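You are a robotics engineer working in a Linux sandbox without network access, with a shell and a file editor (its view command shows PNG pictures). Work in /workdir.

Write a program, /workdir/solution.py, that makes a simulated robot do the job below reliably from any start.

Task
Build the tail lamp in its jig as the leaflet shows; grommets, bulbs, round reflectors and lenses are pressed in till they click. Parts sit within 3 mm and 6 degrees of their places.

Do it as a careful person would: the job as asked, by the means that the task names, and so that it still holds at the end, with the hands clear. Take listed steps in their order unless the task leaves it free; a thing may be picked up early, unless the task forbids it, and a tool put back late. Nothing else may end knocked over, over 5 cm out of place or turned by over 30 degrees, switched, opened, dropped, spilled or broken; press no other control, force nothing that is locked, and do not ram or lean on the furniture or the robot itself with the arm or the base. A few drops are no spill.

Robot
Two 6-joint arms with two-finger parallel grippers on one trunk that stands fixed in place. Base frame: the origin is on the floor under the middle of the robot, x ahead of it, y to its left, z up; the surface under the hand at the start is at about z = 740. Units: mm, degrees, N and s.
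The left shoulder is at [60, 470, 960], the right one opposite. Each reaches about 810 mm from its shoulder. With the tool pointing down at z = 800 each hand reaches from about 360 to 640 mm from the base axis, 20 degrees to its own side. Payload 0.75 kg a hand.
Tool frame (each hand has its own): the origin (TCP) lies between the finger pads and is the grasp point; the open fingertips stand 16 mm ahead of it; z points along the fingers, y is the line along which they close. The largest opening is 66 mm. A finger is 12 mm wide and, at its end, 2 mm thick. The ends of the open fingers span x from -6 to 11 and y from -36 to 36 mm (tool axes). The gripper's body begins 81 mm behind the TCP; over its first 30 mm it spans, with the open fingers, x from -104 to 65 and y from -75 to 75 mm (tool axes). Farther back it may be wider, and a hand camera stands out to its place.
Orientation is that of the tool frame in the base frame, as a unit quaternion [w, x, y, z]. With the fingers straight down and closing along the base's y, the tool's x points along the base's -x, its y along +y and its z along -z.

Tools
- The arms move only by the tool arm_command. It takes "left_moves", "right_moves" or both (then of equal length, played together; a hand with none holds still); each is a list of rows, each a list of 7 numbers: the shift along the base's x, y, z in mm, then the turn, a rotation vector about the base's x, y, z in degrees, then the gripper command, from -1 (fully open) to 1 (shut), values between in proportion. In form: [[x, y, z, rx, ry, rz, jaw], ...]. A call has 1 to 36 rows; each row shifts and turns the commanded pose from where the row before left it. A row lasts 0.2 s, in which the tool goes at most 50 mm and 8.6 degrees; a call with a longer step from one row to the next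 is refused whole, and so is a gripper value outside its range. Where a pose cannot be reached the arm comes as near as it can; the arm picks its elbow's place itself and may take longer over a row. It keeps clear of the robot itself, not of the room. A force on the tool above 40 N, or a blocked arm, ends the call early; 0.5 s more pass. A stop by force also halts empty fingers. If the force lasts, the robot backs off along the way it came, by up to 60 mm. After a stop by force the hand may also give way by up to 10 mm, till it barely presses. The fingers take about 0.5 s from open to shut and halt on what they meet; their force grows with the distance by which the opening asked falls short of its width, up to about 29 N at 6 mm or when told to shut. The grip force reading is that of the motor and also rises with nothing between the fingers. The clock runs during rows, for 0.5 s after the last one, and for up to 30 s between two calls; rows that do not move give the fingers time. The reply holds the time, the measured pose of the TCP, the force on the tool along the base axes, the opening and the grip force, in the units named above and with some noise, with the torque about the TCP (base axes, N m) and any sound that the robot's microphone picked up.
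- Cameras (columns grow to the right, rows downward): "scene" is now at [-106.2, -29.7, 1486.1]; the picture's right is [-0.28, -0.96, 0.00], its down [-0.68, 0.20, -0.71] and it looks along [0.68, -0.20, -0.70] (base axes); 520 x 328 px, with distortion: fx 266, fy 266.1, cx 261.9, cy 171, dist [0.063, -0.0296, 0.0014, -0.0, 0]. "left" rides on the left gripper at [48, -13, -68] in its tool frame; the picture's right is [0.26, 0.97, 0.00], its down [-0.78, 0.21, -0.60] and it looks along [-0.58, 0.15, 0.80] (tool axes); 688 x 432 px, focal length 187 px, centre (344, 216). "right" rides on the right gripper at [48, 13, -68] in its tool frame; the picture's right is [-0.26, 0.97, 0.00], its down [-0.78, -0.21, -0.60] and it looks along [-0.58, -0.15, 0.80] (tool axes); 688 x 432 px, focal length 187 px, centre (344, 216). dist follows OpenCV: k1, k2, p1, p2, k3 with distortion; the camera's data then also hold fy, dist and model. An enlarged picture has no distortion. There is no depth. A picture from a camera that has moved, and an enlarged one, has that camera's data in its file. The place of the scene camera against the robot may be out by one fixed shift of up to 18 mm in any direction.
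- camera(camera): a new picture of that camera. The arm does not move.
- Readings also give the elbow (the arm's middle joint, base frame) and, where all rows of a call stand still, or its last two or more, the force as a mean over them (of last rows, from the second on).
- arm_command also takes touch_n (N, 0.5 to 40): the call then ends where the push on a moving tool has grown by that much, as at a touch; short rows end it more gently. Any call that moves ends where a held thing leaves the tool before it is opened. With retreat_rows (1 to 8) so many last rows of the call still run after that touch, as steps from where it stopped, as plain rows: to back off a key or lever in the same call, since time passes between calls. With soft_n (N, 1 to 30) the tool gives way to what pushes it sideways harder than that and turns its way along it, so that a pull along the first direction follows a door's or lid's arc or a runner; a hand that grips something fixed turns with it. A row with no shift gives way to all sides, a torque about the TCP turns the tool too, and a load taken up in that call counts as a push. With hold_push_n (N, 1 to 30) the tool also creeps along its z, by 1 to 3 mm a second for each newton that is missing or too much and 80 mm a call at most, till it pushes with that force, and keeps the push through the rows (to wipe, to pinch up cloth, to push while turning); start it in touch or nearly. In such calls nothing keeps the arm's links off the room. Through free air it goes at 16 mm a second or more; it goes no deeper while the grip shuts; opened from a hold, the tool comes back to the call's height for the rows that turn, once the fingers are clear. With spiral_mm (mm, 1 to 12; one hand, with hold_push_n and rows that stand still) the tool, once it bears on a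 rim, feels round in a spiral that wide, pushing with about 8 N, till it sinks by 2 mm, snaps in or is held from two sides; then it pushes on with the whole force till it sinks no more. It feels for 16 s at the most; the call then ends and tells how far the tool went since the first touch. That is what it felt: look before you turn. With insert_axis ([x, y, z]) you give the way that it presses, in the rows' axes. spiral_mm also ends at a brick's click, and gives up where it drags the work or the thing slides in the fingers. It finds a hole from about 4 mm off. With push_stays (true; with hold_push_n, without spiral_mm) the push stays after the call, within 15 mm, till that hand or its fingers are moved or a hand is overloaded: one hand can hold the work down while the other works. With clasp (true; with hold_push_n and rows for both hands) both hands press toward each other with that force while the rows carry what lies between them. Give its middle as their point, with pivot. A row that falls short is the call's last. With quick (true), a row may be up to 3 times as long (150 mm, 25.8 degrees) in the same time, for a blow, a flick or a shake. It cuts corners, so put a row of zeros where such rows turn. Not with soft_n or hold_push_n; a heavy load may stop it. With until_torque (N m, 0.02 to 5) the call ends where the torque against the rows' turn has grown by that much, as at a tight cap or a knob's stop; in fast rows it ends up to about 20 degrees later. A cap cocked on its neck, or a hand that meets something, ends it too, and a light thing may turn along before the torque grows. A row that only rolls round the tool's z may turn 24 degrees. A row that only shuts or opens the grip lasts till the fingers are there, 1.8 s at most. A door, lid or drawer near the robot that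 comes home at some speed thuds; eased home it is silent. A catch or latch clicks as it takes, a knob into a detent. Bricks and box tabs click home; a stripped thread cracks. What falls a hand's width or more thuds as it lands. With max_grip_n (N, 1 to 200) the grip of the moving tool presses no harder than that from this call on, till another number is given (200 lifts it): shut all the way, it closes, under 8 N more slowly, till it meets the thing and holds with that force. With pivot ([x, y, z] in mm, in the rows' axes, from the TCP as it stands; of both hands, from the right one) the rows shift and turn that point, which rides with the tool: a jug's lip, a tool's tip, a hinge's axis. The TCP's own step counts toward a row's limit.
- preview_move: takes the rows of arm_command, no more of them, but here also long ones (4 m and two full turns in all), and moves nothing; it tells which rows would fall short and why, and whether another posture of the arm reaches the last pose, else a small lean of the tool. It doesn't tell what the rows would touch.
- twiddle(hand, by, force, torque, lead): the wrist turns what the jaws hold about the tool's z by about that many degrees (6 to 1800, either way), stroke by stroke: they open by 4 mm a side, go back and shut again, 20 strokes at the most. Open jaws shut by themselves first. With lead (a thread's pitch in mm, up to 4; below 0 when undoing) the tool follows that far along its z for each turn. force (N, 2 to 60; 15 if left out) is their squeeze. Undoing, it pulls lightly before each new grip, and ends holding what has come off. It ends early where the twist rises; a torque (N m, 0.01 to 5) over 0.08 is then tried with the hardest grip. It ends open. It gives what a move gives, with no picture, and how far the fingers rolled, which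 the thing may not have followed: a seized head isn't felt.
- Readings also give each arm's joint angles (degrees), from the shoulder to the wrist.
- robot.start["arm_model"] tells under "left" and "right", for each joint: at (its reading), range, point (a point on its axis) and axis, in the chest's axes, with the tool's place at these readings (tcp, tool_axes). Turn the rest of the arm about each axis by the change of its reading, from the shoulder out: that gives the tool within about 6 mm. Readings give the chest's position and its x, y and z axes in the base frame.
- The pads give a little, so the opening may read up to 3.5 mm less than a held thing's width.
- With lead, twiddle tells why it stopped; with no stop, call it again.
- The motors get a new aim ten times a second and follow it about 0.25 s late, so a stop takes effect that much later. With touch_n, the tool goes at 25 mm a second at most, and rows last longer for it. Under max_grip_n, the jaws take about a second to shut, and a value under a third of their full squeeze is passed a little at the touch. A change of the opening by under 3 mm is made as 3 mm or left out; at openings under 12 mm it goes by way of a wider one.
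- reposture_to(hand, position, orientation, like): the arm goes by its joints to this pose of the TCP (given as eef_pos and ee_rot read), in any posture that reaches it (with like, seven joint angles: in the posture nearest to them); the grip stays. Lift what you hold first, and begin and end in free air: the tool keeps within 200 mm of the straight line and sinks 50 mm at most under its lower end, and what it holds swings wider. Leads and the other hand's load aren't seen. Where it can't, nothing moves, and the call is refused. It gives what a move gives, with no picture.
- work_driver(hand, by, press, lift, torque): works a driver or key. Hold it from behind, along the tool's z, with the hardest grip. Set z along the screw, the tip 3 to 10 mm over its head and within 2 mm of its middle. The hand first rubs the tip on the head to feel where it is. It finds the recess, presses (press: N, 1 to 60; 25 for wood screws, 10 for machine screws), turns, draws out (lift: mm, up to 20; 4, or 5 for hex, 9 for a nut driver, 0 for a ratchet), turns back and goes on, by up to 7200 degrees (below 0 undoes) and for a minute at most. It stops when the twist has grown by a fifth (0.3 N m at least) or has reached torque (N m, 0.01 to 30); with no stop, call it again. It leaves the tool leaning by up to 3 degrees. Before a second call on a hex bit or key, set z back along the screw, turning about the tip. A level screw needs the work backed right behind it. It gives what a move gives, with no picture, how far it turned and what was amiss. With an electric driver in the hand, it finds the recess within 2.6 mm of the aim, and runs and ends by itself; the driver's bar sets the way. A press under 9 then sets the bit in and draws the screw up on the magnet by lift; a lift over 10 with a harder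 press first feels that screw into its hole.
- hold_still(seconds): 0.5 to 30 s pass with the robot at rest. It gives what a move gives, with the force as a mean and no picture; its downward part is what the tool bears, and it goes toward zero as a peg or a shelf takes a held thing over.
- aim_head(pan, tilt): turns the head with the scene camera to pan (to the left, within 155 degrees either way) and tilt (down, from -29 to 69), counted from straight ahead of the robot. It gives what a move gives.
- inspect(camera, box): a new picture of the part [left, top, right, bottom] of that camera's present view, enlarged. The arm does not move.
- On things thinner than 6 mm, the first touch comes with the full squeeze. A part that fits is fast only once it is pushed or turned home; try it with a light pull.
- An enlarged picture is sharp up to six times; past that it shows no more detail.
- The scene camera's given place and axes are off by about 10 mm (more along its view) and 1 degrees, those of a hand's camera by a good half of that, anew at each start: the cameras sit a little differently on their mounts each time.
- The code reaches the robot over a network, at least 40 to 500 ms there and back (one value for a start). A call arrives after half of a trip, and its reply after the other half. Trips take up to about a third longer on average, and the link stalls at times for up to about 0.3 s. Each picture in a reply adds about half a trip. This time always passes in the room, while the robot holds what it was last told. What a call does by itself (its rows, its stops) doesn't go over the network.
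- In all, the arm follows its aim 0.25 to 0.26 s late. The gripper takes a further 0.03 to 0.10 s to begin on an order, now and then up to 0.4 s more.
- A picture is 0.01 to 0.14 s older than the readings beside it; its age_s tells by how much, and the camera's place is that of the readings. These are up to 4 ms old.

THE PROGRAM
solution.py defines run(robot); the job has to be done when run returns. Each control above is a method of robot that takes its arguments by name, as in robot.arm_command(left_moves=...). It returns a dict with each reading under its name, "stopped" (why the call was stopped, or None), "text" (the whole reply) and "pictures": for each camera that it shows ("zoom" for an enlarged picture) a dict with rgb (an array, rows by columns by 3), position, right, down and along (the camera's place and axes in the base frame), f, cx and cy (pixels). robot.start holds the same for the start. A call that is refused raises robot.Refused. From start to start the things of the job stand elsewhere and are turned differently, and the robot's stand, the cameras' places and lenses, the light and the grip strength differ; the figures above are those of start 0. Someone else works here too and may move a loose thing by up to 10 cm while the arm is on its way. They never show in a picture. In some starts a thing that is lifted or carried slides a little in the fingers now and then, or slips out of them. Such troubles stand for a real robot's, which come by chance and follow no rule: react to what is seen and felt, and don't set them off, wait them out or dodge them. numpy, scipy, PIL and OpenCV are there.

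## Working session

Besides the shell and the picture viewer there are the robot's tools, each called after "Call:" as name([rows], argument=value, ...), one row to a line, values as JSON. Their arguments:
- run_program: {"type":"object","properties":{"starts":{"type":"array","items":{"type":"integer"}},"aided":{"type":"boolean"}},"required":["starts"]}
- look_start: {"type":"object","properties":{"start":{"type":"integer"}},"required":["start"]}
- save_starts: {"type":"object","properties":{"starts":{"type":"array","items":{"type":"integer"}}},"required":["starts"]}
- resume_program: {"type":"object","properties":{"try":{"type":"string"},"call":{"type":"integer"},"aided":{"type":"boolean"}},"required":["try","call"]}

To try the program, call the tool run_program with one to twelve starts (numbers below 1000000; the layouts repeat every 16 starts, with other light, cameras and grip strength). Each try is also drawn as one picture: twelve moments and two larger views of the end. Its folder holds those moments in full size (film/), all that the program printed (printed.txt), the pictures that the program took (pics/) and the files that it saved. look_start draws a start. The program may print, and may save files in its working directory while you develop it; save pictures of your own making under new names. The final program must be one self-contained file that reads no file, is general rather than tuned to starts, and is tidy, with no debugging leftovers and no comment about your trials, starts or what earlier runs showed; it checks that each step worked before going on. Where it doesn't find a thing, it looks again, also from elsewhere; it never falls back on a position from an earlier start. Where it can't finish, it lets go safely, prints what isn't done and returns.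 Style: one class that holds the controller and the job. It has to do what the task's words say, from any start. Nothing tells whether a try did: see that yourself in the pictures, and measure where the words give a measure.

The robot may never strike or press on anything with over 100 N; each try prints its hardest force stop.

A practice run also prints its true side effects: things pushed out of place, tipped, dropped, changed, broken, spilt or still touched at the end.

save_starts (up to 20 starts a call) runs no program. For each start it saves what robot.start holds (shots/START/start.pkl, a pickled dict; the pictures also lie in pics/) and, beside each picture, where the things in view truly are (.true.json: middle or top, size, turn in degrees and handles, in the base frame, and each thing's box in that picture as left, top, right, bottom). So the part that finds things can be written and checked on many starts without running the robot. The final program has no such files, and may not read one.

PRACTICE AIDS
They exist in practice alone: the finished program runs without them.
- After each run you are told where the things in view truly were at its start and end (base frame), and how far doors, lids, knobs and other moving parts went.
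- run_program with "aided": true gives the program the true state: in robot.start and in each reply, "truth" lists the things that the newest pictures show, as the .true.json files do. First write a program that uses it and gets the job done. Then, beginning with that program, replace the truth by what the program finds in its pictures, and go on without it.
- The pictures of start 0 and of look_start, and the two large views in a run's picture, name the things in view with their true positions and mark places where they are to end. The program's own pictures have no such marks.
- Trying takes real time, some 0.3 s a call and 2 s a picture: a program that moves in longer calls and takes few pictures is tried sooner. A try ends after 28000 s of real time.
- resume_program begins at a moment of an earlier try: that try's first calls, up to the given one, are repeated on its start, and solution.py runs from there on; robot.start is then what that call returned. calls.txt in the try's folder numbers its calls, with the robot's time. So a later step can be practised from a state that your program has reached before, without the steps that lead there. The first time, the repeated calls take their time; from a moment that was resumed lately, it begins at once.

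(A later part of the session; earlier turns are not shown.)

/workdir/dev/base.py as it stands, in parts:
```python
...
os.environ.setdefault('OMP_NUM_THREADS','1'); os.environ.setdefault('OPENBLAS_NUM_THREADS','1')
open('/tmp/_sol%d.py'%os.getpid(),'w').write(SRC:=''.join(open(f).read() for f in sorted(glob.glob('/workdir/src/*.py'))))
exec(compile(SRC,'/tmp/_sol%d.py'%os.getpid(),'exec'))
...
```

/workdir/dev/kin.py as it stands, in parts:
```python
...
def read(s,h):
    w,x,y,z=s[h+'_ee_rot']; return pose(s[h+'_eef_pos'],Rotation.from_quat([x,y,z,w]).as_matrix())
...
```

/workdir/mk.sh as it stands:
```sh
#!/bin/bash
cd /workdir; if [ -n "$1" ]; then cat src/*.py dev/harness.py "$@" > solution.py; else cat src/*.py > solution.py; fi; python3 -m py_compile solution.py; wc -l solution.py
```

```bash
cd /workdir; cat /tmp/e8.py; cat dev/ed.py; wc -l src/*.py
```

```text
exec(open('dev/ed.py').read())
sub('a_geo','''def lathe(colour, profile, x=0, y=0, facets=32):
''','''def lathe(colour, profile, x=0, y=0, facets=32):
    """A round solid, from pairs of radius and height."""
''','''def lean(T):
''','''def lean(T):
    """The angle between a pose's z axis and the vertical."""
''','''def nudge(T, step):
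''','''def nudge(T, step):
    """A pose after a small step (shift and rotation vector) in its own axes."""
''','''    """A solid skinned over rings of points."""''','''    """A solid skinned over rings of points, with its faces and its edges (their ends and the faces at their sides)."""''',
'''    hub = edge * 0 + edge.mean(0)
''','''    hub = np.broadcast_to(edge.mean(0), edge.shape)
''')
sub('b_shapes','''def finger_shape(opening):
''','''def finger_shape(opening):
    """Both fingers in the tool frame: first their two ends, then their two roots."""
''','''def bulb_shape(colour):''','''def reflector_shape():
    return [lathe('red', [(0, 8), (19, 8), (19, 17), (18, 18), (0, 18)], facets=40),
            lathe('dark', [(0, 0), (1.7, 0), (2.9, 2.5), (2.9, 8), (0, 8)], facets=16)]


def bulb_shape(colour):''',
'''    'reflector': kind([lathe('red', [(0, 8), (19, 8), (19, 17), (18, 18), (0, 18)], facets=40),
                       lathe('dark', [(0, 0), (1.7, 0), (2.9, 2.5), (2.9, 8), (0, 8)], facets=16)], 0, (0, 25, 90, 180)),
''','''    'reflector': kind(reflector_shape(), 0, (0, 25, 90, 180)),
''','''}


# The steps''','''}

# The steps''',
'''    return Record(poses=likenesses(model)[:, None] @ poses, widths=widths, tilts=tilts, azimuths=azimuths, levers=levers)
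''','''    poses = likenesses(model)[:, None] @ poses
    return Record(poses=poses, widths=widths, tilts=tilts, azimuths=azimuths, levers=levers)
''',
'''        rest = [turn(z=a) @ turn(x=180) for a in yaws] * (180 in model.rests)
''','''        rest = [turn(z=a) @ turn(x=180) for a in yaws if 180 in model.rests]
''',
'''        usual, rest = [turn(z=a) for a in spins] + [turn(x=180)] * (180 in model.rests), []
''','''        usual, rest = [turn(z=a) @ turn(x=tilt) for tilt in model.rests if tilt in (0, 180) for a in spins], []
''')
sub('c_vis','''        image = cv2.warpAffine(tile['rgb'].astype('f4'), M, size, flags=cv2.INTER_CUBIC, borderMode=cv2.BORDER_REPLICATE)
''','''        image = cv2.warpAffine(tile['rgb'].astype('f4'), M, size, flags=cv2.INTER_CUBIC,
                               borderMode=cv2.BORDER_REPLICATE)
''','''def edge_normals(view, T, points, along):
''','''def edge_normals(view, T, points, along):
    """The pixels of outline points, and the directions across the outline there."""
''','''def silhouette(view, things, grow):
''','''def silhouette(view, things, grow):
    """The pixels that (shape, pose) pairs cover, with a border that wide."""
''','''def locate(view, model, T, around, spread):
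''','''def locate(view, model, T, around, spread):
    """The best fit of a thing's outline within about `spread` of T."""
''',
'''    slope = np.diff''' if False else '''        slope -= slope.mean()
        return np.clip((slope[8:] @ slope[:-8] / (slope @ slope + 1e-9) - 0.53) / 0.15, -1, 1)
''','''        slope -= slope.mean()
        echo = slope[8:] @ slope[:-8] / (slope @ slope + 1e-9)  # eight samples make one rib
        return np.clip((echo - 0.53) / 0.15, -1, 1)
''')
sub('d_class','''        own, green = (((uv > 0) & (uv < view.size)).all(2) * sample(view.colours[name] * view.workplace, uv).astype('f4')
''','''        seen = ((uv > 0) & (uv < view.size)).all(2)
        own, green = (seen * sample(view.colours[name] * view.workplace, uv).astype('f4')
''','''            for yaw in yaws[np.argmax([score[i, j] for score in scores])] + np.array([0, 180]):
                W = pose(cells(4, BENCH)[i, j]) @ turn(z=yaw) @ shift(*-thing.model.centre[:2])
                fits += [self.judge(view, thing, W)] * int(best[i, j] > 0.6)
''','''            if best[i, j] > 0.6:
                W = pose(cells(4, BENCH)[i, j]) @ turn(z=yaws[np.argmax([score[i, j] for score in scores])])
                fits += [self.judge(view, thing, W @ turn(z=a) @ shift(*-thing.model.centre[:2])) for a in (0, 180)]
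''','''        lamp = [(thing.model.shape, eye @ self.world(thing)) for thing in self.things if thing.seat or thing is self.jig]
''','''        lamp = [(thing.model.shape, eye @ self.world(thing))
                for thing in self.things if thing.seat or thing is self.jig]
''','''class LampBuilder:
''','''class LampBuilder:
    """The controller and the job.

    Arms, cameras and things are frames in one tree, each with its pose T in its parent; W stands for a pose in
    the robot's base frame.
    """

''','''    def add_frame(self, spread, parent=None, T=np.eye(4), free=1, **traits):
''','''    def add_frame(self, spread, parent=None, T=np.eye(4), free=1, **traits):
        """Adds a frame whose pose is that uncertain; `free` marks the ways in which it can be moved."""
''','''    def add_arm(self, hand):
''','''    def add_arm(self, hand):
        """An arm as a chain of frames; `aim` is the pose that the robot was last told to take."""
''','''    def bend(self, links):
''','''    def bend(self, links):
        """Works out an arm's pose from its joint readings and their errors."""
''','''MARGINS = 0, 1.5, 3, 5
''','''MARGINS = 0, 1.5, 3, 5  # the clearances by which places for the fingers are rated
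''','''        self.clutter = np.zeros(GRID_SIZE, 'f4')
''','''        self.clutter = np.zeros(GRID_SIZE, 'f4')  # the height of what does not belong to the job
''')
sub('e_move','''"""Moves through free air to T and corrects until a point of the tool is that near, by weights along its axes."""''',
'''"""Moves through free air to T and corrects till a point of the tool is that near, weighted by its axes."""''',
'''        """Goes up, across and down to a pose, high enough for the hand and its load to clear everything."""
''','''        """Takes one hand to a pose, with the other out of its way."""
''','''    def cross(self, arm, goal, opening=None):
''','''    def cross(self, arm, goal, opening=None):
        """Goes up, across and down to a pose, high enough for the hand and its load to clear everything."""
''','''        arm.jaw, path = opening or arm.jaw, path[1:] + path[-1:] * int(fall > 10)
''','''        arm.jaw, path = opening or arm.jaw, path[1:] + (path[-1:] if fall > 10 else [])
''')
sub('f_plan','''        sole, spots = footprint(self.jig.model.points), np.reshape([self.middle(part)[:2] for part in small], (-1, 1, 2))
''','''        sole = footprint(self.jig.model.points)
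        spots = np.reshape([self.middle(part)[:2] for part in small], (-1, 1, 2))
''','''        costs = (self.effort(np.array([moved(*step) for step in steps])) + norm(steps / (50, 50, 10), axis=1)
                 + [sample(overhang, track(step)[-1] - GRID).max() / 10 + REGRASP * len(in_way(step)) for step in steps])
''','''        costs = self.effort(np.array([moved(*step) for step in steps])) + norm(steps / (50, 50, 10), axis=1)
        costs += [sample(overhang, track(step)[-1] - GRID).max() / 10 + REGRASP * len(in_way(step)) for step in steps]
''','''    def pose_costs(self, relief, tools, opening, touch=np.inf):
''','''    def pose_costs(self, relief, tools, opening, touch=np.inf):
        """For each hand, the cost of these tool poses by reach and by room; `touch` is that of touching something."""
''')
sub('g_job','''            self.view_from(arm, self.viewpoints(arm, spot, bearing(spot - SHOULDER[arm.hand]), 300, [(5, 75), (15, 60)]))
            self.orient(self.look(arm))
            self.find(self.scan(arm, spot, 105 + KINDS[name].radius), name, 0.42)
''','''            options = self.viewpoints(arm, spot, bearing(spot - SHOULDER[arm.hand]), 300, [(5, 75), (15, 60)])
            if options:
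                self.view_from(arm, options)
                self.orient(self.look(arm))
                self.find(self.scan(arm, spot, 105 + KINDS[name].radius), name, 0.42)
''','''                if (self.observe(view, part, 0.5, [6, 6, 2, 2, 2, 6])
                        and (part is self.housing or lens_marks(view, model, self.relative(arm.camera, part)[0]) > 0.2)):
                    return
''','''                seen = self.observe(view, part, 0.5, [6, 6, 2, 2, 2, 6])
                if seen and (part is self.housing or lens_marks(view, model, self.relative(arm.camera, part)[0]) > 0.2):
                    return
''','''"""Feels the held part into its seat, trying round it and twisting where it meets the rim, and pushes it down."""''',
'''"""Feels the held part into its seat, trying round it and twisting where it meets the rim, and pushes it in."""''',
'''                options += [(cost, T)] * int(np.isfinite(cost))
''','''                if np.isfinite(cost):
                    options.append((cost, T))
''','''    def miss(self, thing):
        self.mirages.append((thing.name, thing.spotted))
        thing.found = False
        raise Setback(f'the {thing.name} is not where it was seen')
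''','''    def miss(self, thing, trouble='is not where it was seen'):
        """Gives up a sighting, so that the thing is looked for anew."""
        self.mirages.append((thing.name, thing.spotted))
        thing.found = False
        raise Setback(f'the {thing.name} {trouble}')
''','''            raise Setback(f'there is no way to take the {part.name}')
''','''            for other in self.known(part, self.jig, *self.trays) if seats else ():
                if not other.seat and norm(self.middle(other) - centre) < part.model.radius + other.model.radius:
                    return self.handle(self.plan(other, []), [])
            self.miss(part, 'cannot be taken as it seems to lie')
''','''        """Looks closely at a part, takes it, and fits it or puts it down elsewhere."""''',
'''        """Looks closely at a part, takes it, and fits it or puts it down elsewhere; what hems it in is moved first."""''',
'''                self.observe(view, seat.parent, 0.3, [3, 3, 2, 1, 1, 2] * (seat.parent is self.housing))
''','''                self.observe(view, seat.parent, 0.3, [3, 3, 2, 1, 1, 2] if seat.parent is self.housing else None)
''')
def sub(f,*pairs):
    f='/workdir/src/'+f+'.py' if '/' not in f else f; s=open(f).read()
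    for a,b in zip(pairs[::2],pairs[1::2]):
        assert s.count(a)==1,(s.count(a),a); s=s.replace(a,b)
    open(f,'w').write(s)
def redef(f,text,name=None):
    """replace function(s) by name"""
    import re
    f='/workdir/src/'+f+'.py'; s=open(f).read(); text=text.strip('\n')
    ind=re.match(r' *',text).group(); name=name or re.search(r"def (\w+)",text).group(1)
    m=re.search(r'^(%s@staticmethod\n)?%sdef %s\(.*\n(?:(?:%s .*)?\n)*'%(ind,ind,name,ind),s,re.M); assert m,name
    tail=len(m.group())-len(m.group().rstrip('\n'))
    open(f,'w').write(s[:m.start()]+text+'\n'*tail+s[m.end():])
   145 src/a_geo.py
   251 src/b_shapes.py
   309 src/c_vis.py
   517 src/d_class.py
   125 src/e_move.py
   180 src/f_plan.py
   500 src/g_job.py
  2027 total
```

```bash
cd /workdir; cp -r src /tmp/src_031; cat >> dev/ed.py <<'E'
def suba(_, *pairs):
    import glob
    texts={f:open(f).read() for f in glob.glob('/workdir/src/*.py')}
    for a,b in zip(pairs[::2],pairs[1::2]):
        hits=[f for f in texts if a in texts[f]]
        if len(hits)!=1 or texts[hits[0]].count(a)!=1:
            print('MISS',len(hits),a[:90]); continue
        texts[hits[0]]=texts[hits[0]].replace(a,b)
    for f,s in texts.items(): open(f,'w').write(s)
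E
sed -i "2s/^/sub=suba\n/" /tmp/e8.py; python3 /tmp/e8.py; ./mk.sh; awk 'length>120{print FILENAME": "FNR": "length}' src/*.py; wc -l solution.py; python3 -m pyflakes solution.py 2>&1 | head
```

```text
2061 solution.py
2061 solution.py
python3.13: No module named pyflakes
```

```bash
cd /workdir; cat src/a_geo.py src/b_shapes.py
```

```text
"""Builds the tail lamp in its jig.

Things are found by colour in the head camera's view and located by fitting their outlines. One Kalman filter
holds their poses together with the errors of the arms and cameras. A planner picks the hand, the grasp and any
regrasp; every grasp and every fit is checked by feel and by sight. Units are mm, degrees, N and s.
"""
from contextlib import suppress
from itertools import product
from types import SimpleNamespace as Record

import cv2
import numpy as np
from numpy.linalg import inv, norm
from scipy.spatial import KDTree
from scipy.spatial.transform import Rotation

# ---------------------------------------------------------------- geometry


def rot(vector):
    return cv2.Rodrigues(np.radians(np.asarray(vector, float)))[0]


def rotvec(R):
    return Rotation.from_matrix(R[..., :3, :3]).as_rotvec(degrees=True)


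def pose(position=(0, 0, 0), R=np.eye(3)):
    T = np.eye(4)
    T[:3, :3], T[:3, 3] = R, position
    return T


def shift(x=0, y=0, z=0):
    return pose((x, y, z))


def turn(x=0, y=0, z=0):
    return pose(R=rot((x, y, z)))


def unit(v):
    return v / np.maximum(norm(v, axis=-1, keepdims=True), 1e-9)


def apply(T, points):
    return np.asarray(points, float) @ T[:3, :3].T + T[:3, 3]


def nudge(T, step):
    """A pose after a small step (shift and rotation vector) in its own axes."""
    return T @ pose(step[:3], rot(step[3:]))


def gap(A, B):
    """The step that nudges pose A onto pose B."""
    D = inv(A) @ B
    return np.r_[D[:3, 3], rotvec(D)]


def adjoint(T):
    """Turns a small step in the axes of T into the same step in the outer axes."""
    A = np.zeros((6, 6))
    A[:3, :3] = A[3:, 3:] = T[:3, :3]
    A[:3, 3:] = np.radians(np.cross(T[:3, 3], T[:3, :3].T).T)
    return A


def lean(T):
    """The angle between a pose's z axis and the vertical."""
    return np.degrees(np.arccos(np.clip(T[..., 2, 2], -1, 1)))


def bearing(v):
    return np.degrees(np.arctan2(v[..., 1], v[..., 0]))


# ---------------------------------------------------------------- the robot

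HANDS = 'left', 'right'
SHOULDER = {'left': np.array([60, 470, 960.]), 'right': np.array([60, -470, 960.])}
MOUNT = {'left': pose([48, -13, -68], rot([-31.16, -23.92, 72.4])),
         'right': pose([48, 13, -68], rot([-25.7, -33.45, 100.85]))}
JOINT_AXES = 2, 1, 1, 2, 1, 2
LINKS = (0, 0, 0), (60, 0, 300), (0, 0, 300), (0, 0, 0), (0, 0, 0), (0, 0, 199.8)
STIFFNESS = np.array([0.75, 4.63, 3.96, 0.18, 0.65, 0.18])  # N m per degree
PINCH = np.array([4, 0, 12.])  # where the finger pads bear, in the tool frame
HULL = np.array([(x, side * y, z) for x, y, z in ((-26, 75, -81), (28, 75, -81), (67, 25, -78), (-105, 22, -96))
                 for side in (-1, 1)] + [(0, 0, -200)])  # the corners of the hand, and the wrist
HULL_ROOM = np.array([15] * 8 + [65])
BENCH = 740
UP = np.array([0, 0, 1.])


def chain(hand, joints):
    """The tool pose, and the step of the tool (in its own axes) for one degree of each joint."""
    T, screws = pose(SHOULDER[hand]), []
    for axis, angle, link in zip(JOINT_AXES, joints, LINKS):
        screws.append(adjoint(T)[:, 3 + axis])
        T = T @ turn(*np.eye(3)[axis] * angle) @ pose(link)
    return T, adjoint(inv(T)) @ np.transpose(screws)


def forward(hand, joints):
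    T = pose(SHOULDER[hand])
    for axis, angle, link in zip(JOINT_AXES, joints, LINKS):
        T = T @ turn(*np.eye(3)[axis] * angle) @ pose(link)
    return T


def inverse(hand, T):
    """Joint angles for one or many tool poses; out of reach the elbow comes out straight."""
    wrist = T[..., :3, 3] - LINKS[5][2] * T[..., :3, 2] - SHOULDER[hand]
    upper, fore, span = norm(LINKS[1]), LINKS[2][2], norm(wrist, axis=-1)
    crook = np.arctan2(LINKS[1][0], LINKS[1][2])
    waist = np.arctan2(wrist[..., 1], wrist[..., 0])
    elbow = np.arccos(np.clip((span ** 2 - upper ** 2 - fore ** 2) / (2 * upper * fore), -1, 1)) + crook
    shoulder = (np.arccos(wrist[..., 2] / span) - crook
                - np.arccos(np.clip((span ** 2 + upper ** 2 - fore ** 2) / (2 * upper * span), -1, 1)))
    M = Rotation.from_euler('ZY', np.stack([waist, shoulder + elbow], -1)).inv().as_matrix() @ T[..., :3, :3]
    return np.degrees(np.stack([waist, shoulder, elbow, np.arctan2(M[..., 1, 2], M[..., 0, 2]),
                                np.arccos(M[..., 2, 2].clip(-1, 1)), np.arctan2(M[..., 2, 1], -M[..., 2, 0])], -1))


def strain(hand, T, wall):
    """How awkward tool poses are for an arm: about 0 when easy, infinite beyond its range, the trunk or the wall."""
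    q = inverse(hand, T)
    room = np.concatenate([np.minimum(q - [-120, -60, 30, -125, 14, -165], [120, 68, 165, 125, 118, 165] - q),
                           leeway(T, wall)], -1)
    cost = np.maximum(1 - room / [1, 7, 25, 80, 20, 30, 15, 25], 0) ** 2 @ [1, 4, 2, 1, 1, 1, 1, 1]
    return np.where((room > 0).all(-1), cost, np.inf)


def leeway(T, wall):
    """How much nearer the hand and wrist may come to the robot's trunk and to the wall on its right."""
    P = HULL @ np.swapaxes(T[..., :3, :3], -1, -2) + T[..., None, :3, 3]
    trunk = (P[..., 0] + (P[..., 2] - 920).clip(0)).min(-1) - 183
    return np.stack([trunk, (P[..., 1] - HULL_ROOM).min(-1) - wall], -1)


def torques(hand, joints, force, point=PINCH):
    """Joint torques (N m) that put a force (base axes) on a point of the tool."""
    T, J = chain(hand, joints)
    f = np.asarray(force, float) @ T[:3, :3]
    return (np.degrees(f @ J[:3]) + np.cross(point, f) @ J[3:]) / 1000


# ---------------------------------------------------------------- shapes


def loft(colour, rings):
    """A solid skinned over rings of points, with its faces and its edges (their ends and the faces at their sides)."""
    V = np.asarray(rings, float)
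    W = np.roll(V, -1, 1)
    quads = np.stack([V[:-1], W[:-1], W[1:], V[1:]], 2).reshape(-1, 4, 3)
    areas = np.cross(quads[:, 2] - quads[:, 0], quads[:, 3] - quads[:, 1]) / 2
    normals = unit(areas)
    face = np.arange(len(quads)).reshape(len(V) - 1, -1)
    first = 0 if np.allclose(V[0], V[-1]) else 1
    ends = np.concatenate([np.stack([V, W], 2)[first:-1].reshape(-1, 2, 3),
                           np.stack([V[:-1], V[1:]], 2).reshape(-1, 2, 3)])
    sides = np.concatenate([np.stack([face, np.roll(face, 1, 0)], 2)[first:].reshape(-1, 2),
                            np.stack([face, np.roll(face, 1, 1)], 2).reshape(-1, 2)])
    centre = (V.min((0, 1)) + V.max((0, 1))) / 2
    return Record(colour=colour, rings=V, points=V.reshape(-1, 3), quads=quads, areas=areas, normals=normals,
                  ends=ends, sides=sides, sharp=(normals[sides[:, 0]] * normals[sides[:, 1]]).sum(1) < 0.8,
                  centre=centre, radius=norm(V - centre, axis=2).max())


def lathe(colour, profile, x=0, y=0, facets=32):
    """A round solid, from pairs of radius and height."""
    a = np.arange(facets) * 2 * np.pi / facets
    circle = np.c_[np.cos(a), np.sin(a), 0 * a] * (1 + 3.3 / facets ** 2)
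    return loft(colour, [circle * r + (x, y, z) for r, z in profile])


def tube(colour, inner, outer, low, high, x=0, y=0):
    return lathe(colour, [(inner, low), (outer, low), (outer, high), (inner, high), (inner, low)], x, y, 24)


def plate(colour, outline, low, high):
    edge = np.asarray(outline, float)
    hub = np.broadcast_to(edge.mean(0), edge.shape)
    return loft(colour, [np.c_[ring, np.full(len(edge), z)]
                         for ring, z in ((hub, low), (edge, low), (edge, high), (hub, high))])


def block(colour, a, b, low, high, x=0, y=0):
    return plate(colour, [(x + a, y + b), (x - a, y + b), (x - a, y - b), (x + a, y - b)], low, high)


def rounded(colour, profile, x=0):
    """A solid of rounded rectangles, each given as half length, half width, corner radius and height."""
    a = np.radians([k * 90 + t for k in range(4) for t in (0, 30, 60, 90)])
    sx, sy = np.repeat([1, -1, -1, 1], 4), np.repeat([1, 1, -1, -1], 4)
    return loft(colour, [np.c_[x + sx * (long - r) + r * np.cos(a), sy * (wide - r) + r * np.sin(a), np.full(16, z)]
                         for long, wide, r, z in profile])


def finger_shape(opening):
    """Both fingers in the tool frame: first their two ends, then their two roots."""
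    rings = np.array([[(27, 24, -62), (-29, 24, -62), (-29, 7.7, -62), (27, 7.7, -62)],
                      [(18.04, 21.94, -30), (-17.4, 21.94, -30), (-17.4, 4.51, -30), (18.04, 4.51, -30)],
                      [(8.93, 1.66, 16), (-1.03, 1.66, 15.6), (-1.03, -0.07, 15.6), (8.93, -0.07, 16)],
                      [(4, 0.8, 15.8)] * 4]) + (0, opening / 2, 0)
    return [loft('dark', (rings[rows] * (1, side, 1))[:, ::side])
            for rows in (slice(1, 4), slice(0, 2)) for side in (1, -1)]


def jig_shape():
    pin = [(0, 10), (3.9, 10), (3.9, 26), (1.6, 32), (0, 32)]
    return ([block('brown', 137.5, 80.6, 2, 10, 0, -11), block('white', 118, 26.2, 10, 22, 0, 4),
             block('white', 50, 16.1, 10, 22, 0, -60), block('white', 25, 6.2, 10, 10.1, -104.7, -80.4)]
            + [tube('white', 8.5, 14, 10, 21.7, x, 48) for x in (-92, 0, 92)]
            + [lathe(None, pin, side * x, y, 12)
               for side in (-1, 1) for x, y in ((46, 38.4), (128.4, 5), (93.9, -59.6))])


def housing_shape():
    solids = [plate('dark', [(124, 34), (-124, 34), (-124, -30), (-58, -82), (58, -82), (124, -30)], 0, 4)]
    ear = (7.7, 0.4), (14, 0.4), (14, 5.4), (13.5, 6), (8.7, 6), (7.7, 5), (7.7, 0.4)
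    solids += [lathe('dark', ear, x, 48, 24) for x in (-92, 0, 92)]
    solids += [tube('dark', 3, 12, 4, 12.2, x, -58) for x in (-30, 30)]
    for x in (-92, -27, 27, 92):
        solids += [tube('dark', 0, 14, 4, 14, x), lathe(None, [(0, 14), (11, 14), (11, 21.2), (10.2, 22), (0, 22)], x),
                   block(None, 8.2, 2.7, 22, 22.01, x)]
    wall = (5.9, 5.7, 4), (0, 3, 4), (0, 3, 23), (3.3, 1, 23), (3.3, 1, 28), (4.3, 1, 30), (5.9, 5.7, 30), (5.9, 5.7, 4)
    return solids + [rounded('dark', [(half - inset, 28.05 - inset, r, z) for inset, r, z in wall], x)
                     for x, half in ((-92, 29.05), (0, 58.05), (92, 29.05))]


def lens_shape(colour, half):
    profile = (3, 33.5), (3, 0), (0, 0), (0, 32), (0.5, 34.3), (1.8, 35.9), (3.5, 36.5)
    sides = [(half - inset, 28 - inset, 2, z) for inset, z in profile]
    return [rounded(colour, [(0, 0, 0, 33.5), *sides, (0, 0, 0, 36.5)])]


def reflector_shape():
    return [lathe('red', [(0, 8), (19, 8), (19, 17), (18, 18), (0, 18)], facets=40),
            lathe('dark', [(0, 0), (1.7, 0), (2.9, 2.5), (2.9, 8), (0, 8)], facets=16)]


def bulb_shape(colour):
    glass = (0, 14), (8.9, 14), (10, 17.7), (10, 34.9), (8, 39.7), (6, 41), (3, 42), (0, 42)
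    return [lathe(colour, glass), tube(None, 0, 8.9, 11.7, 14), block(None, 8, 2.1, 0, 11.7)]


def tray_shape():
    return [block('wood', 154.2, 139.6, 0, 9), block('white', 5.3, 60, 9, 9.1, -145.5)]


def bulb_tray_shape():
    solids = tray_shape()
    for y in (-108, -36, 36, 108):
        solids += [tube('wood', 0, 9.6, 9, 12.5, 104, y), tube('dark', 0, 10.8, 9, 21.2, 30, y),
                   block(None, 2.3, 8, 21.2, 21.21, 30, y)]
    for y in (-80, 0, 80):
        solids += [tube('dark', 8, 12, 9, 16, -39, y), tube('dark', 4.5, 8.7, 9, 23, -106.5, y)]
    return solids


def kind(shape, symmetry=1, rests=(0,)):
    """symmetry: the number of like turns about z, 0 for a round thing; rests: the tilts at which it lies still."""
    points = np.concatenate([solid.points for solid in shape])
    centre = (points.min(0) + points.max(0)) / 2
    return Record(shape=shape, colour=shape[0].colour, symmetry=symmetry, points=points, centre=centre,
                  height=points[:, 2].max(), radius=norm(points - centre, axis=1).max(), rests=np.array(rests))


KINDS = {
    'jig': kind(jig_shape()),
    'bulb tray': kind(bulb_tray_shape()),
    'lens tray': kind(tray_shape() + [tube('dark', 3.5, 8, 9, 20, -112, y) for y in (15, 90.5)]),
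    'housing': kind(housing_shape()),
    'grommet': kind([lathe('dark', [(4.45, 0), (6, 0), (7.6, 1.2), (7.6, 8), (11, 8), (11, 14.7), (9.8, 16),
                                    (5.25, 16), (4.45, 15.2), (4.45, 0)])], 0, (0, 65, 90, 180)),
    'collar': kind([lathe('brass', [(3, 0), (3.2, 0), (4.25, 1.1), (4.25, 14), (9, 14), (9, 16), (6.5, 16),
                                    (6.5, 23.2), (6, 24), (3, 24), (3, 0)])], 0, (0, 71, 107, 180)),
    'bowl': kind([lathe('chrome', [(11.4, 0), (14, 0), (14, 7), (18.85, 11), (20.9, 16), (21, 20), (21, 26), (19.4, 26),
                                   (19.4, 16.5), (17.5, 12), (11.4, 5.4), (11.4, 0)], facets=40)], 0, (0, 21, 66, 180)),
    'white bulb': kind(bulb_shape('white'), 2, (0, 90)),
    'amber bulb': kind(bulb_shape('amber'), 2, (0, 90)),
    'reflector': kind(reflector_shape(), 0, (0, 25, 90, 180)),
    'red lens': kind(lens_shape('red', 58), 2, (0, 90, 180)),
    'amber lens': kind(lens_shape('amber', 29), 2, (0, 90, 180)),
}

# The steps of the leaflet after the housing: each part with its place in the housing's frame.
SEATS = ([('grommet', shift(x, 48, -1)) for x in (-92, 0, 92)]
         + [('collar', shift(x, 48, 1)) for x in (-92, 0, 92)]
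         + [('bowl', shift(x, 0, 14)) for x in (-92, -27, 27, 92)]
         + [('white bulb', shift(x, 0, 11)) for x in (-27, 27)]
         + [('amber bulb', shift(x, 0, 11)) for x in (-92, 92)]
         + [('reflector', shift(x, -58, 4.2)) for x in (-30, 30)]
         + [('red lens', shift(0, 0, 22))]
         + [('amber lens', shift(x, 0, 22)) for x in (-92, 92)])
NEST = shift(0, 0, 22)  # the housing in the jig's frame
SLOTS = [shift(30, y, 10.7) @ turn(z=90) for y in (-108, -36, 36, 108)]  # a bulb in each holder of its tray
RINGS = [(-39, y, 12.5) for y in (-80, 0, 80)]  # the middle of each holder for a grommet
FIXTURES = 'jig', 'bulb tray', 'lens tray'


def attitudes(model):
    """The ways in which a thing may lie, in two lists: the usual and the rest."""
    if model.radius > 40:
        yaws, spins = (range(0, 360 // model.symmetry, step) for step in (10, 45))
        usual, tilts = [turn(z=a) for a in yaws], (20, 45, 70, 90, 160) if 180 in model.rests else (12, 26)
        rest = [turn(z=a) @ turn(x=180) for a in yaws if 180 in model.rests]
    else:
        spins, tilts = ((0, 60, 120), (30, 60, 90)) if model.symmetry else ([0], (25, 47, 68, 90, 108, 145))
        usual, rest = [turn(z=a) @ turn(x=tilt) for tilt in model.rests if tilt in (0, 180) for a in spins], []
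    return usual, rest + [turn(z=a) @ turn(x=tilt) @ turn(z=spin)
                          for tilt in tilts for a in range(0, 360, 20) for spin in spins]


def likelihood(model, W):
    """A bonus for standing upright, and a penalty for a tilt at which the thing could not lie by itself."""
    return 0.05 * (lean(W) < 8) - 0.012 * np.clip(abs(lean(W) - model.rests).min() - 5, 0, 15)


def handling(holds, low, entry=0, push=0, tips=0, clicks=False, stops=(0,)):
    """How a part is handled.

    holds: its width between the fingers, or for each place where it can be gripped x, y, azimuth and width;
    low: the height down to which the fingers reach; entry: how far above its place it meets the lead-in; push: the
    hardest push on it while it is gripped; tips: the opening at which the fingertips can press on its top;
    clicks: whether it snaps in; stops: the tilts at which it may be put down.
    """
    holds = [(0, 0, 0, holds)] if np.isscalar(holds) else holds
    return Record(holds=holds, low=low, entry=entry, push=push, tips=tips, clicks=clicks, stops=stops)


JIG_HOLDS = ([(x, 4, a, 52) for x in (-66, -60, -22, 22, 60, 66) for a in (0, 180)]
             + [(x, -60, a, 32) for x in (-36, 0, 36) for a in (0, 180)])
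HOUSING_HOLDS = ([(x, 0, a, 56) for x in (0, -28, 28) for a in (0, 180)]
                 + [(x, -4, a, 16.7) for x in (-60.5, 60.5) for a in (90, 270)])
BULB_HOLDS = [(0, 0, a, 20) for a in range(0, 180, 10)]
RED_HOLDS = [(x, 0, 0, 56) for x in (0, -25, 25)]
AMBER_HOLDS = [(x, 0, 0, 56) for x in (0, -14, 14)] + [(0, 0, 90, 58)]
HANDLING = {
    'jig': handling(JIG_HOLDS, 12.5),
    'housing': handling(HOUSING_HOLDS, 14, entry=10, push=10),
    'grommet': handling(22, 10, entry=6.5, push=8, tips=13, clicks=True, stops=(0, 65, 90)),
    'collar': handling(13, 18.5, entry=14, push=14, tips=7, stops=(0, 71, 107)),
    'bowl': handling(42, 18.5, entry=8, push=10, stops=(0, 66)),
    'white bulb': handling(BULB_HOLDS, 27.5, entry=11, push=22, tips=4, clicks=True, stops=(0, 90)),
    'amber bulb': handling(BULB_HOLDS, 27.5, entry=11, push=22, tips=4, clicks=True, stops=(0, 90)),
    'reflector': handling(38, 10, entry=8, push=22, tips=13, clicks=True, stops=(25, 90)),
    'red lens': handling(RED_HOLDS, 20, entry=7, push=10, tips=24, clicks=True, stops=(0, 90)),
    'amber lens': handling(AMBER_HOLDS, 20, entry=7, push=10, tips=24, clicks=True, stops=(0, 90)),
}


def likenesses(model):
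    """The turns that leave a thing looking the same."""
    return np.array([turn(z=a) for a in range(0, 360, 360 // (model.symmetry or 36))])


def grasps(name):
    """Tool poses in a part's frame: at each of its holds, and tilted about the line on which the fingers close."""
    model, how, options = KINDS[name], HANDLING[name], []
    waist = how.low + (5.5 if name == 'collar' else 3)  # from the side, the fingers must miss a collar's flange
    for x, y, azimuth, width in how.holds:
        for tilt in np.arange(-60, 61, 7.5) if model.radius > 100 else np.arange(-180, 180, 7.5):
            ahead = abs(rot([0, tilt, 0])[2]) @ (5, 0, 4)  # how far the fingertips reach beyond the pads' middle
            height = (min(how.low + ahead, max(how.low + 5.3, model.height - 1)) if abs(tilt) < 70 else
                      min(how.low + 3, model.height - 2 - ahead) if abs(tilt) > 120 else waist)
            T = shift(x, y, height) @ turn(z=azimuth) @ turn(y=180 - tilt) @ pose(-PINCH)
            options.append((T, width, tilt, azimuth, 2 * abs(x) / model.radius))
    poses, widths, tilts, azimuths, levers = map(np.array, zip(*options))
    poses = likenesses(model)[:, None] @ poses
    return Record(poses=poses, widths=widths, tilts=tilts, azimuths=azimuths, levers=levers)


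def squashed(model, across, width):
    """A rubber ring that is squeezed to that width along a direction in its frame."""
    ring, across = model.shape[0], unit(across * (1, 1, 0))
    give, along = 1 - min(width / np.ptp(ring.points[:, 0]), 1), np.cross(across, UP)
    stretch = np.eye(3) - give * np.outer(across, across) + 0.15 * give * np.outer(along, along)
    return kind([loft(ring.colour, ring.rings @ stretch)], 0, model.rests)


def footprint(points):
    """A grid over the bottom of the box round some points."""
    (x0, y0, z), (x1, y1, _) = points.min(0), points.max(0)
    return np.array([(x, y, z) for x in np.linspace(x0, x1, 2 + int(x1 - x0) // 12)
                     for y in np.linspace(y0, y1, 2 + int(y1 - y0) // 12)])


def hand_points(opening):
    """Points on the fingers, and on the gripper's body and cameras, in the tool frame."""
    fingers = []
    for z in (*range(16, -15, -3), -19, -24, -30, -40, -50, -62):
        left, right, inner, outer = (np.interp(z, [-62, -30, 16], edge) for edge in
                                     ((-29, -17.4, -1), (27, 18, 9), (7.7, 4.5, 0), (24, 22, 1.7)))
        ring = [(x, y) for x in np.linspace(left, right, 3 if z > 0 else 5) for y in (inner, outer)]
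        ring += [(x, (inner + outer) / 2) for x in (left, right) if z < 8]
        fingers += [(x, side * (opening / 2 + y), z) for x, y in ring for side in (-1, 1)]
    ribs = ([(x, 75, -81) for x in (-26, -12, 1, 14, 28)] + [(x, 22, -96) for x in range(-105, -39, 13)]
            + [(-110, 22, -108), (-115, 22, -121), (42, 25, -65), (58, 25, -65), (67, 25, -78), (67, 25, -95)])
    body = [(x, y, z) for x, half, z in ribs for y in np.linspace(-half, half, 2 + half // 7)]
    return np.array(fingers), np.array(body)
```

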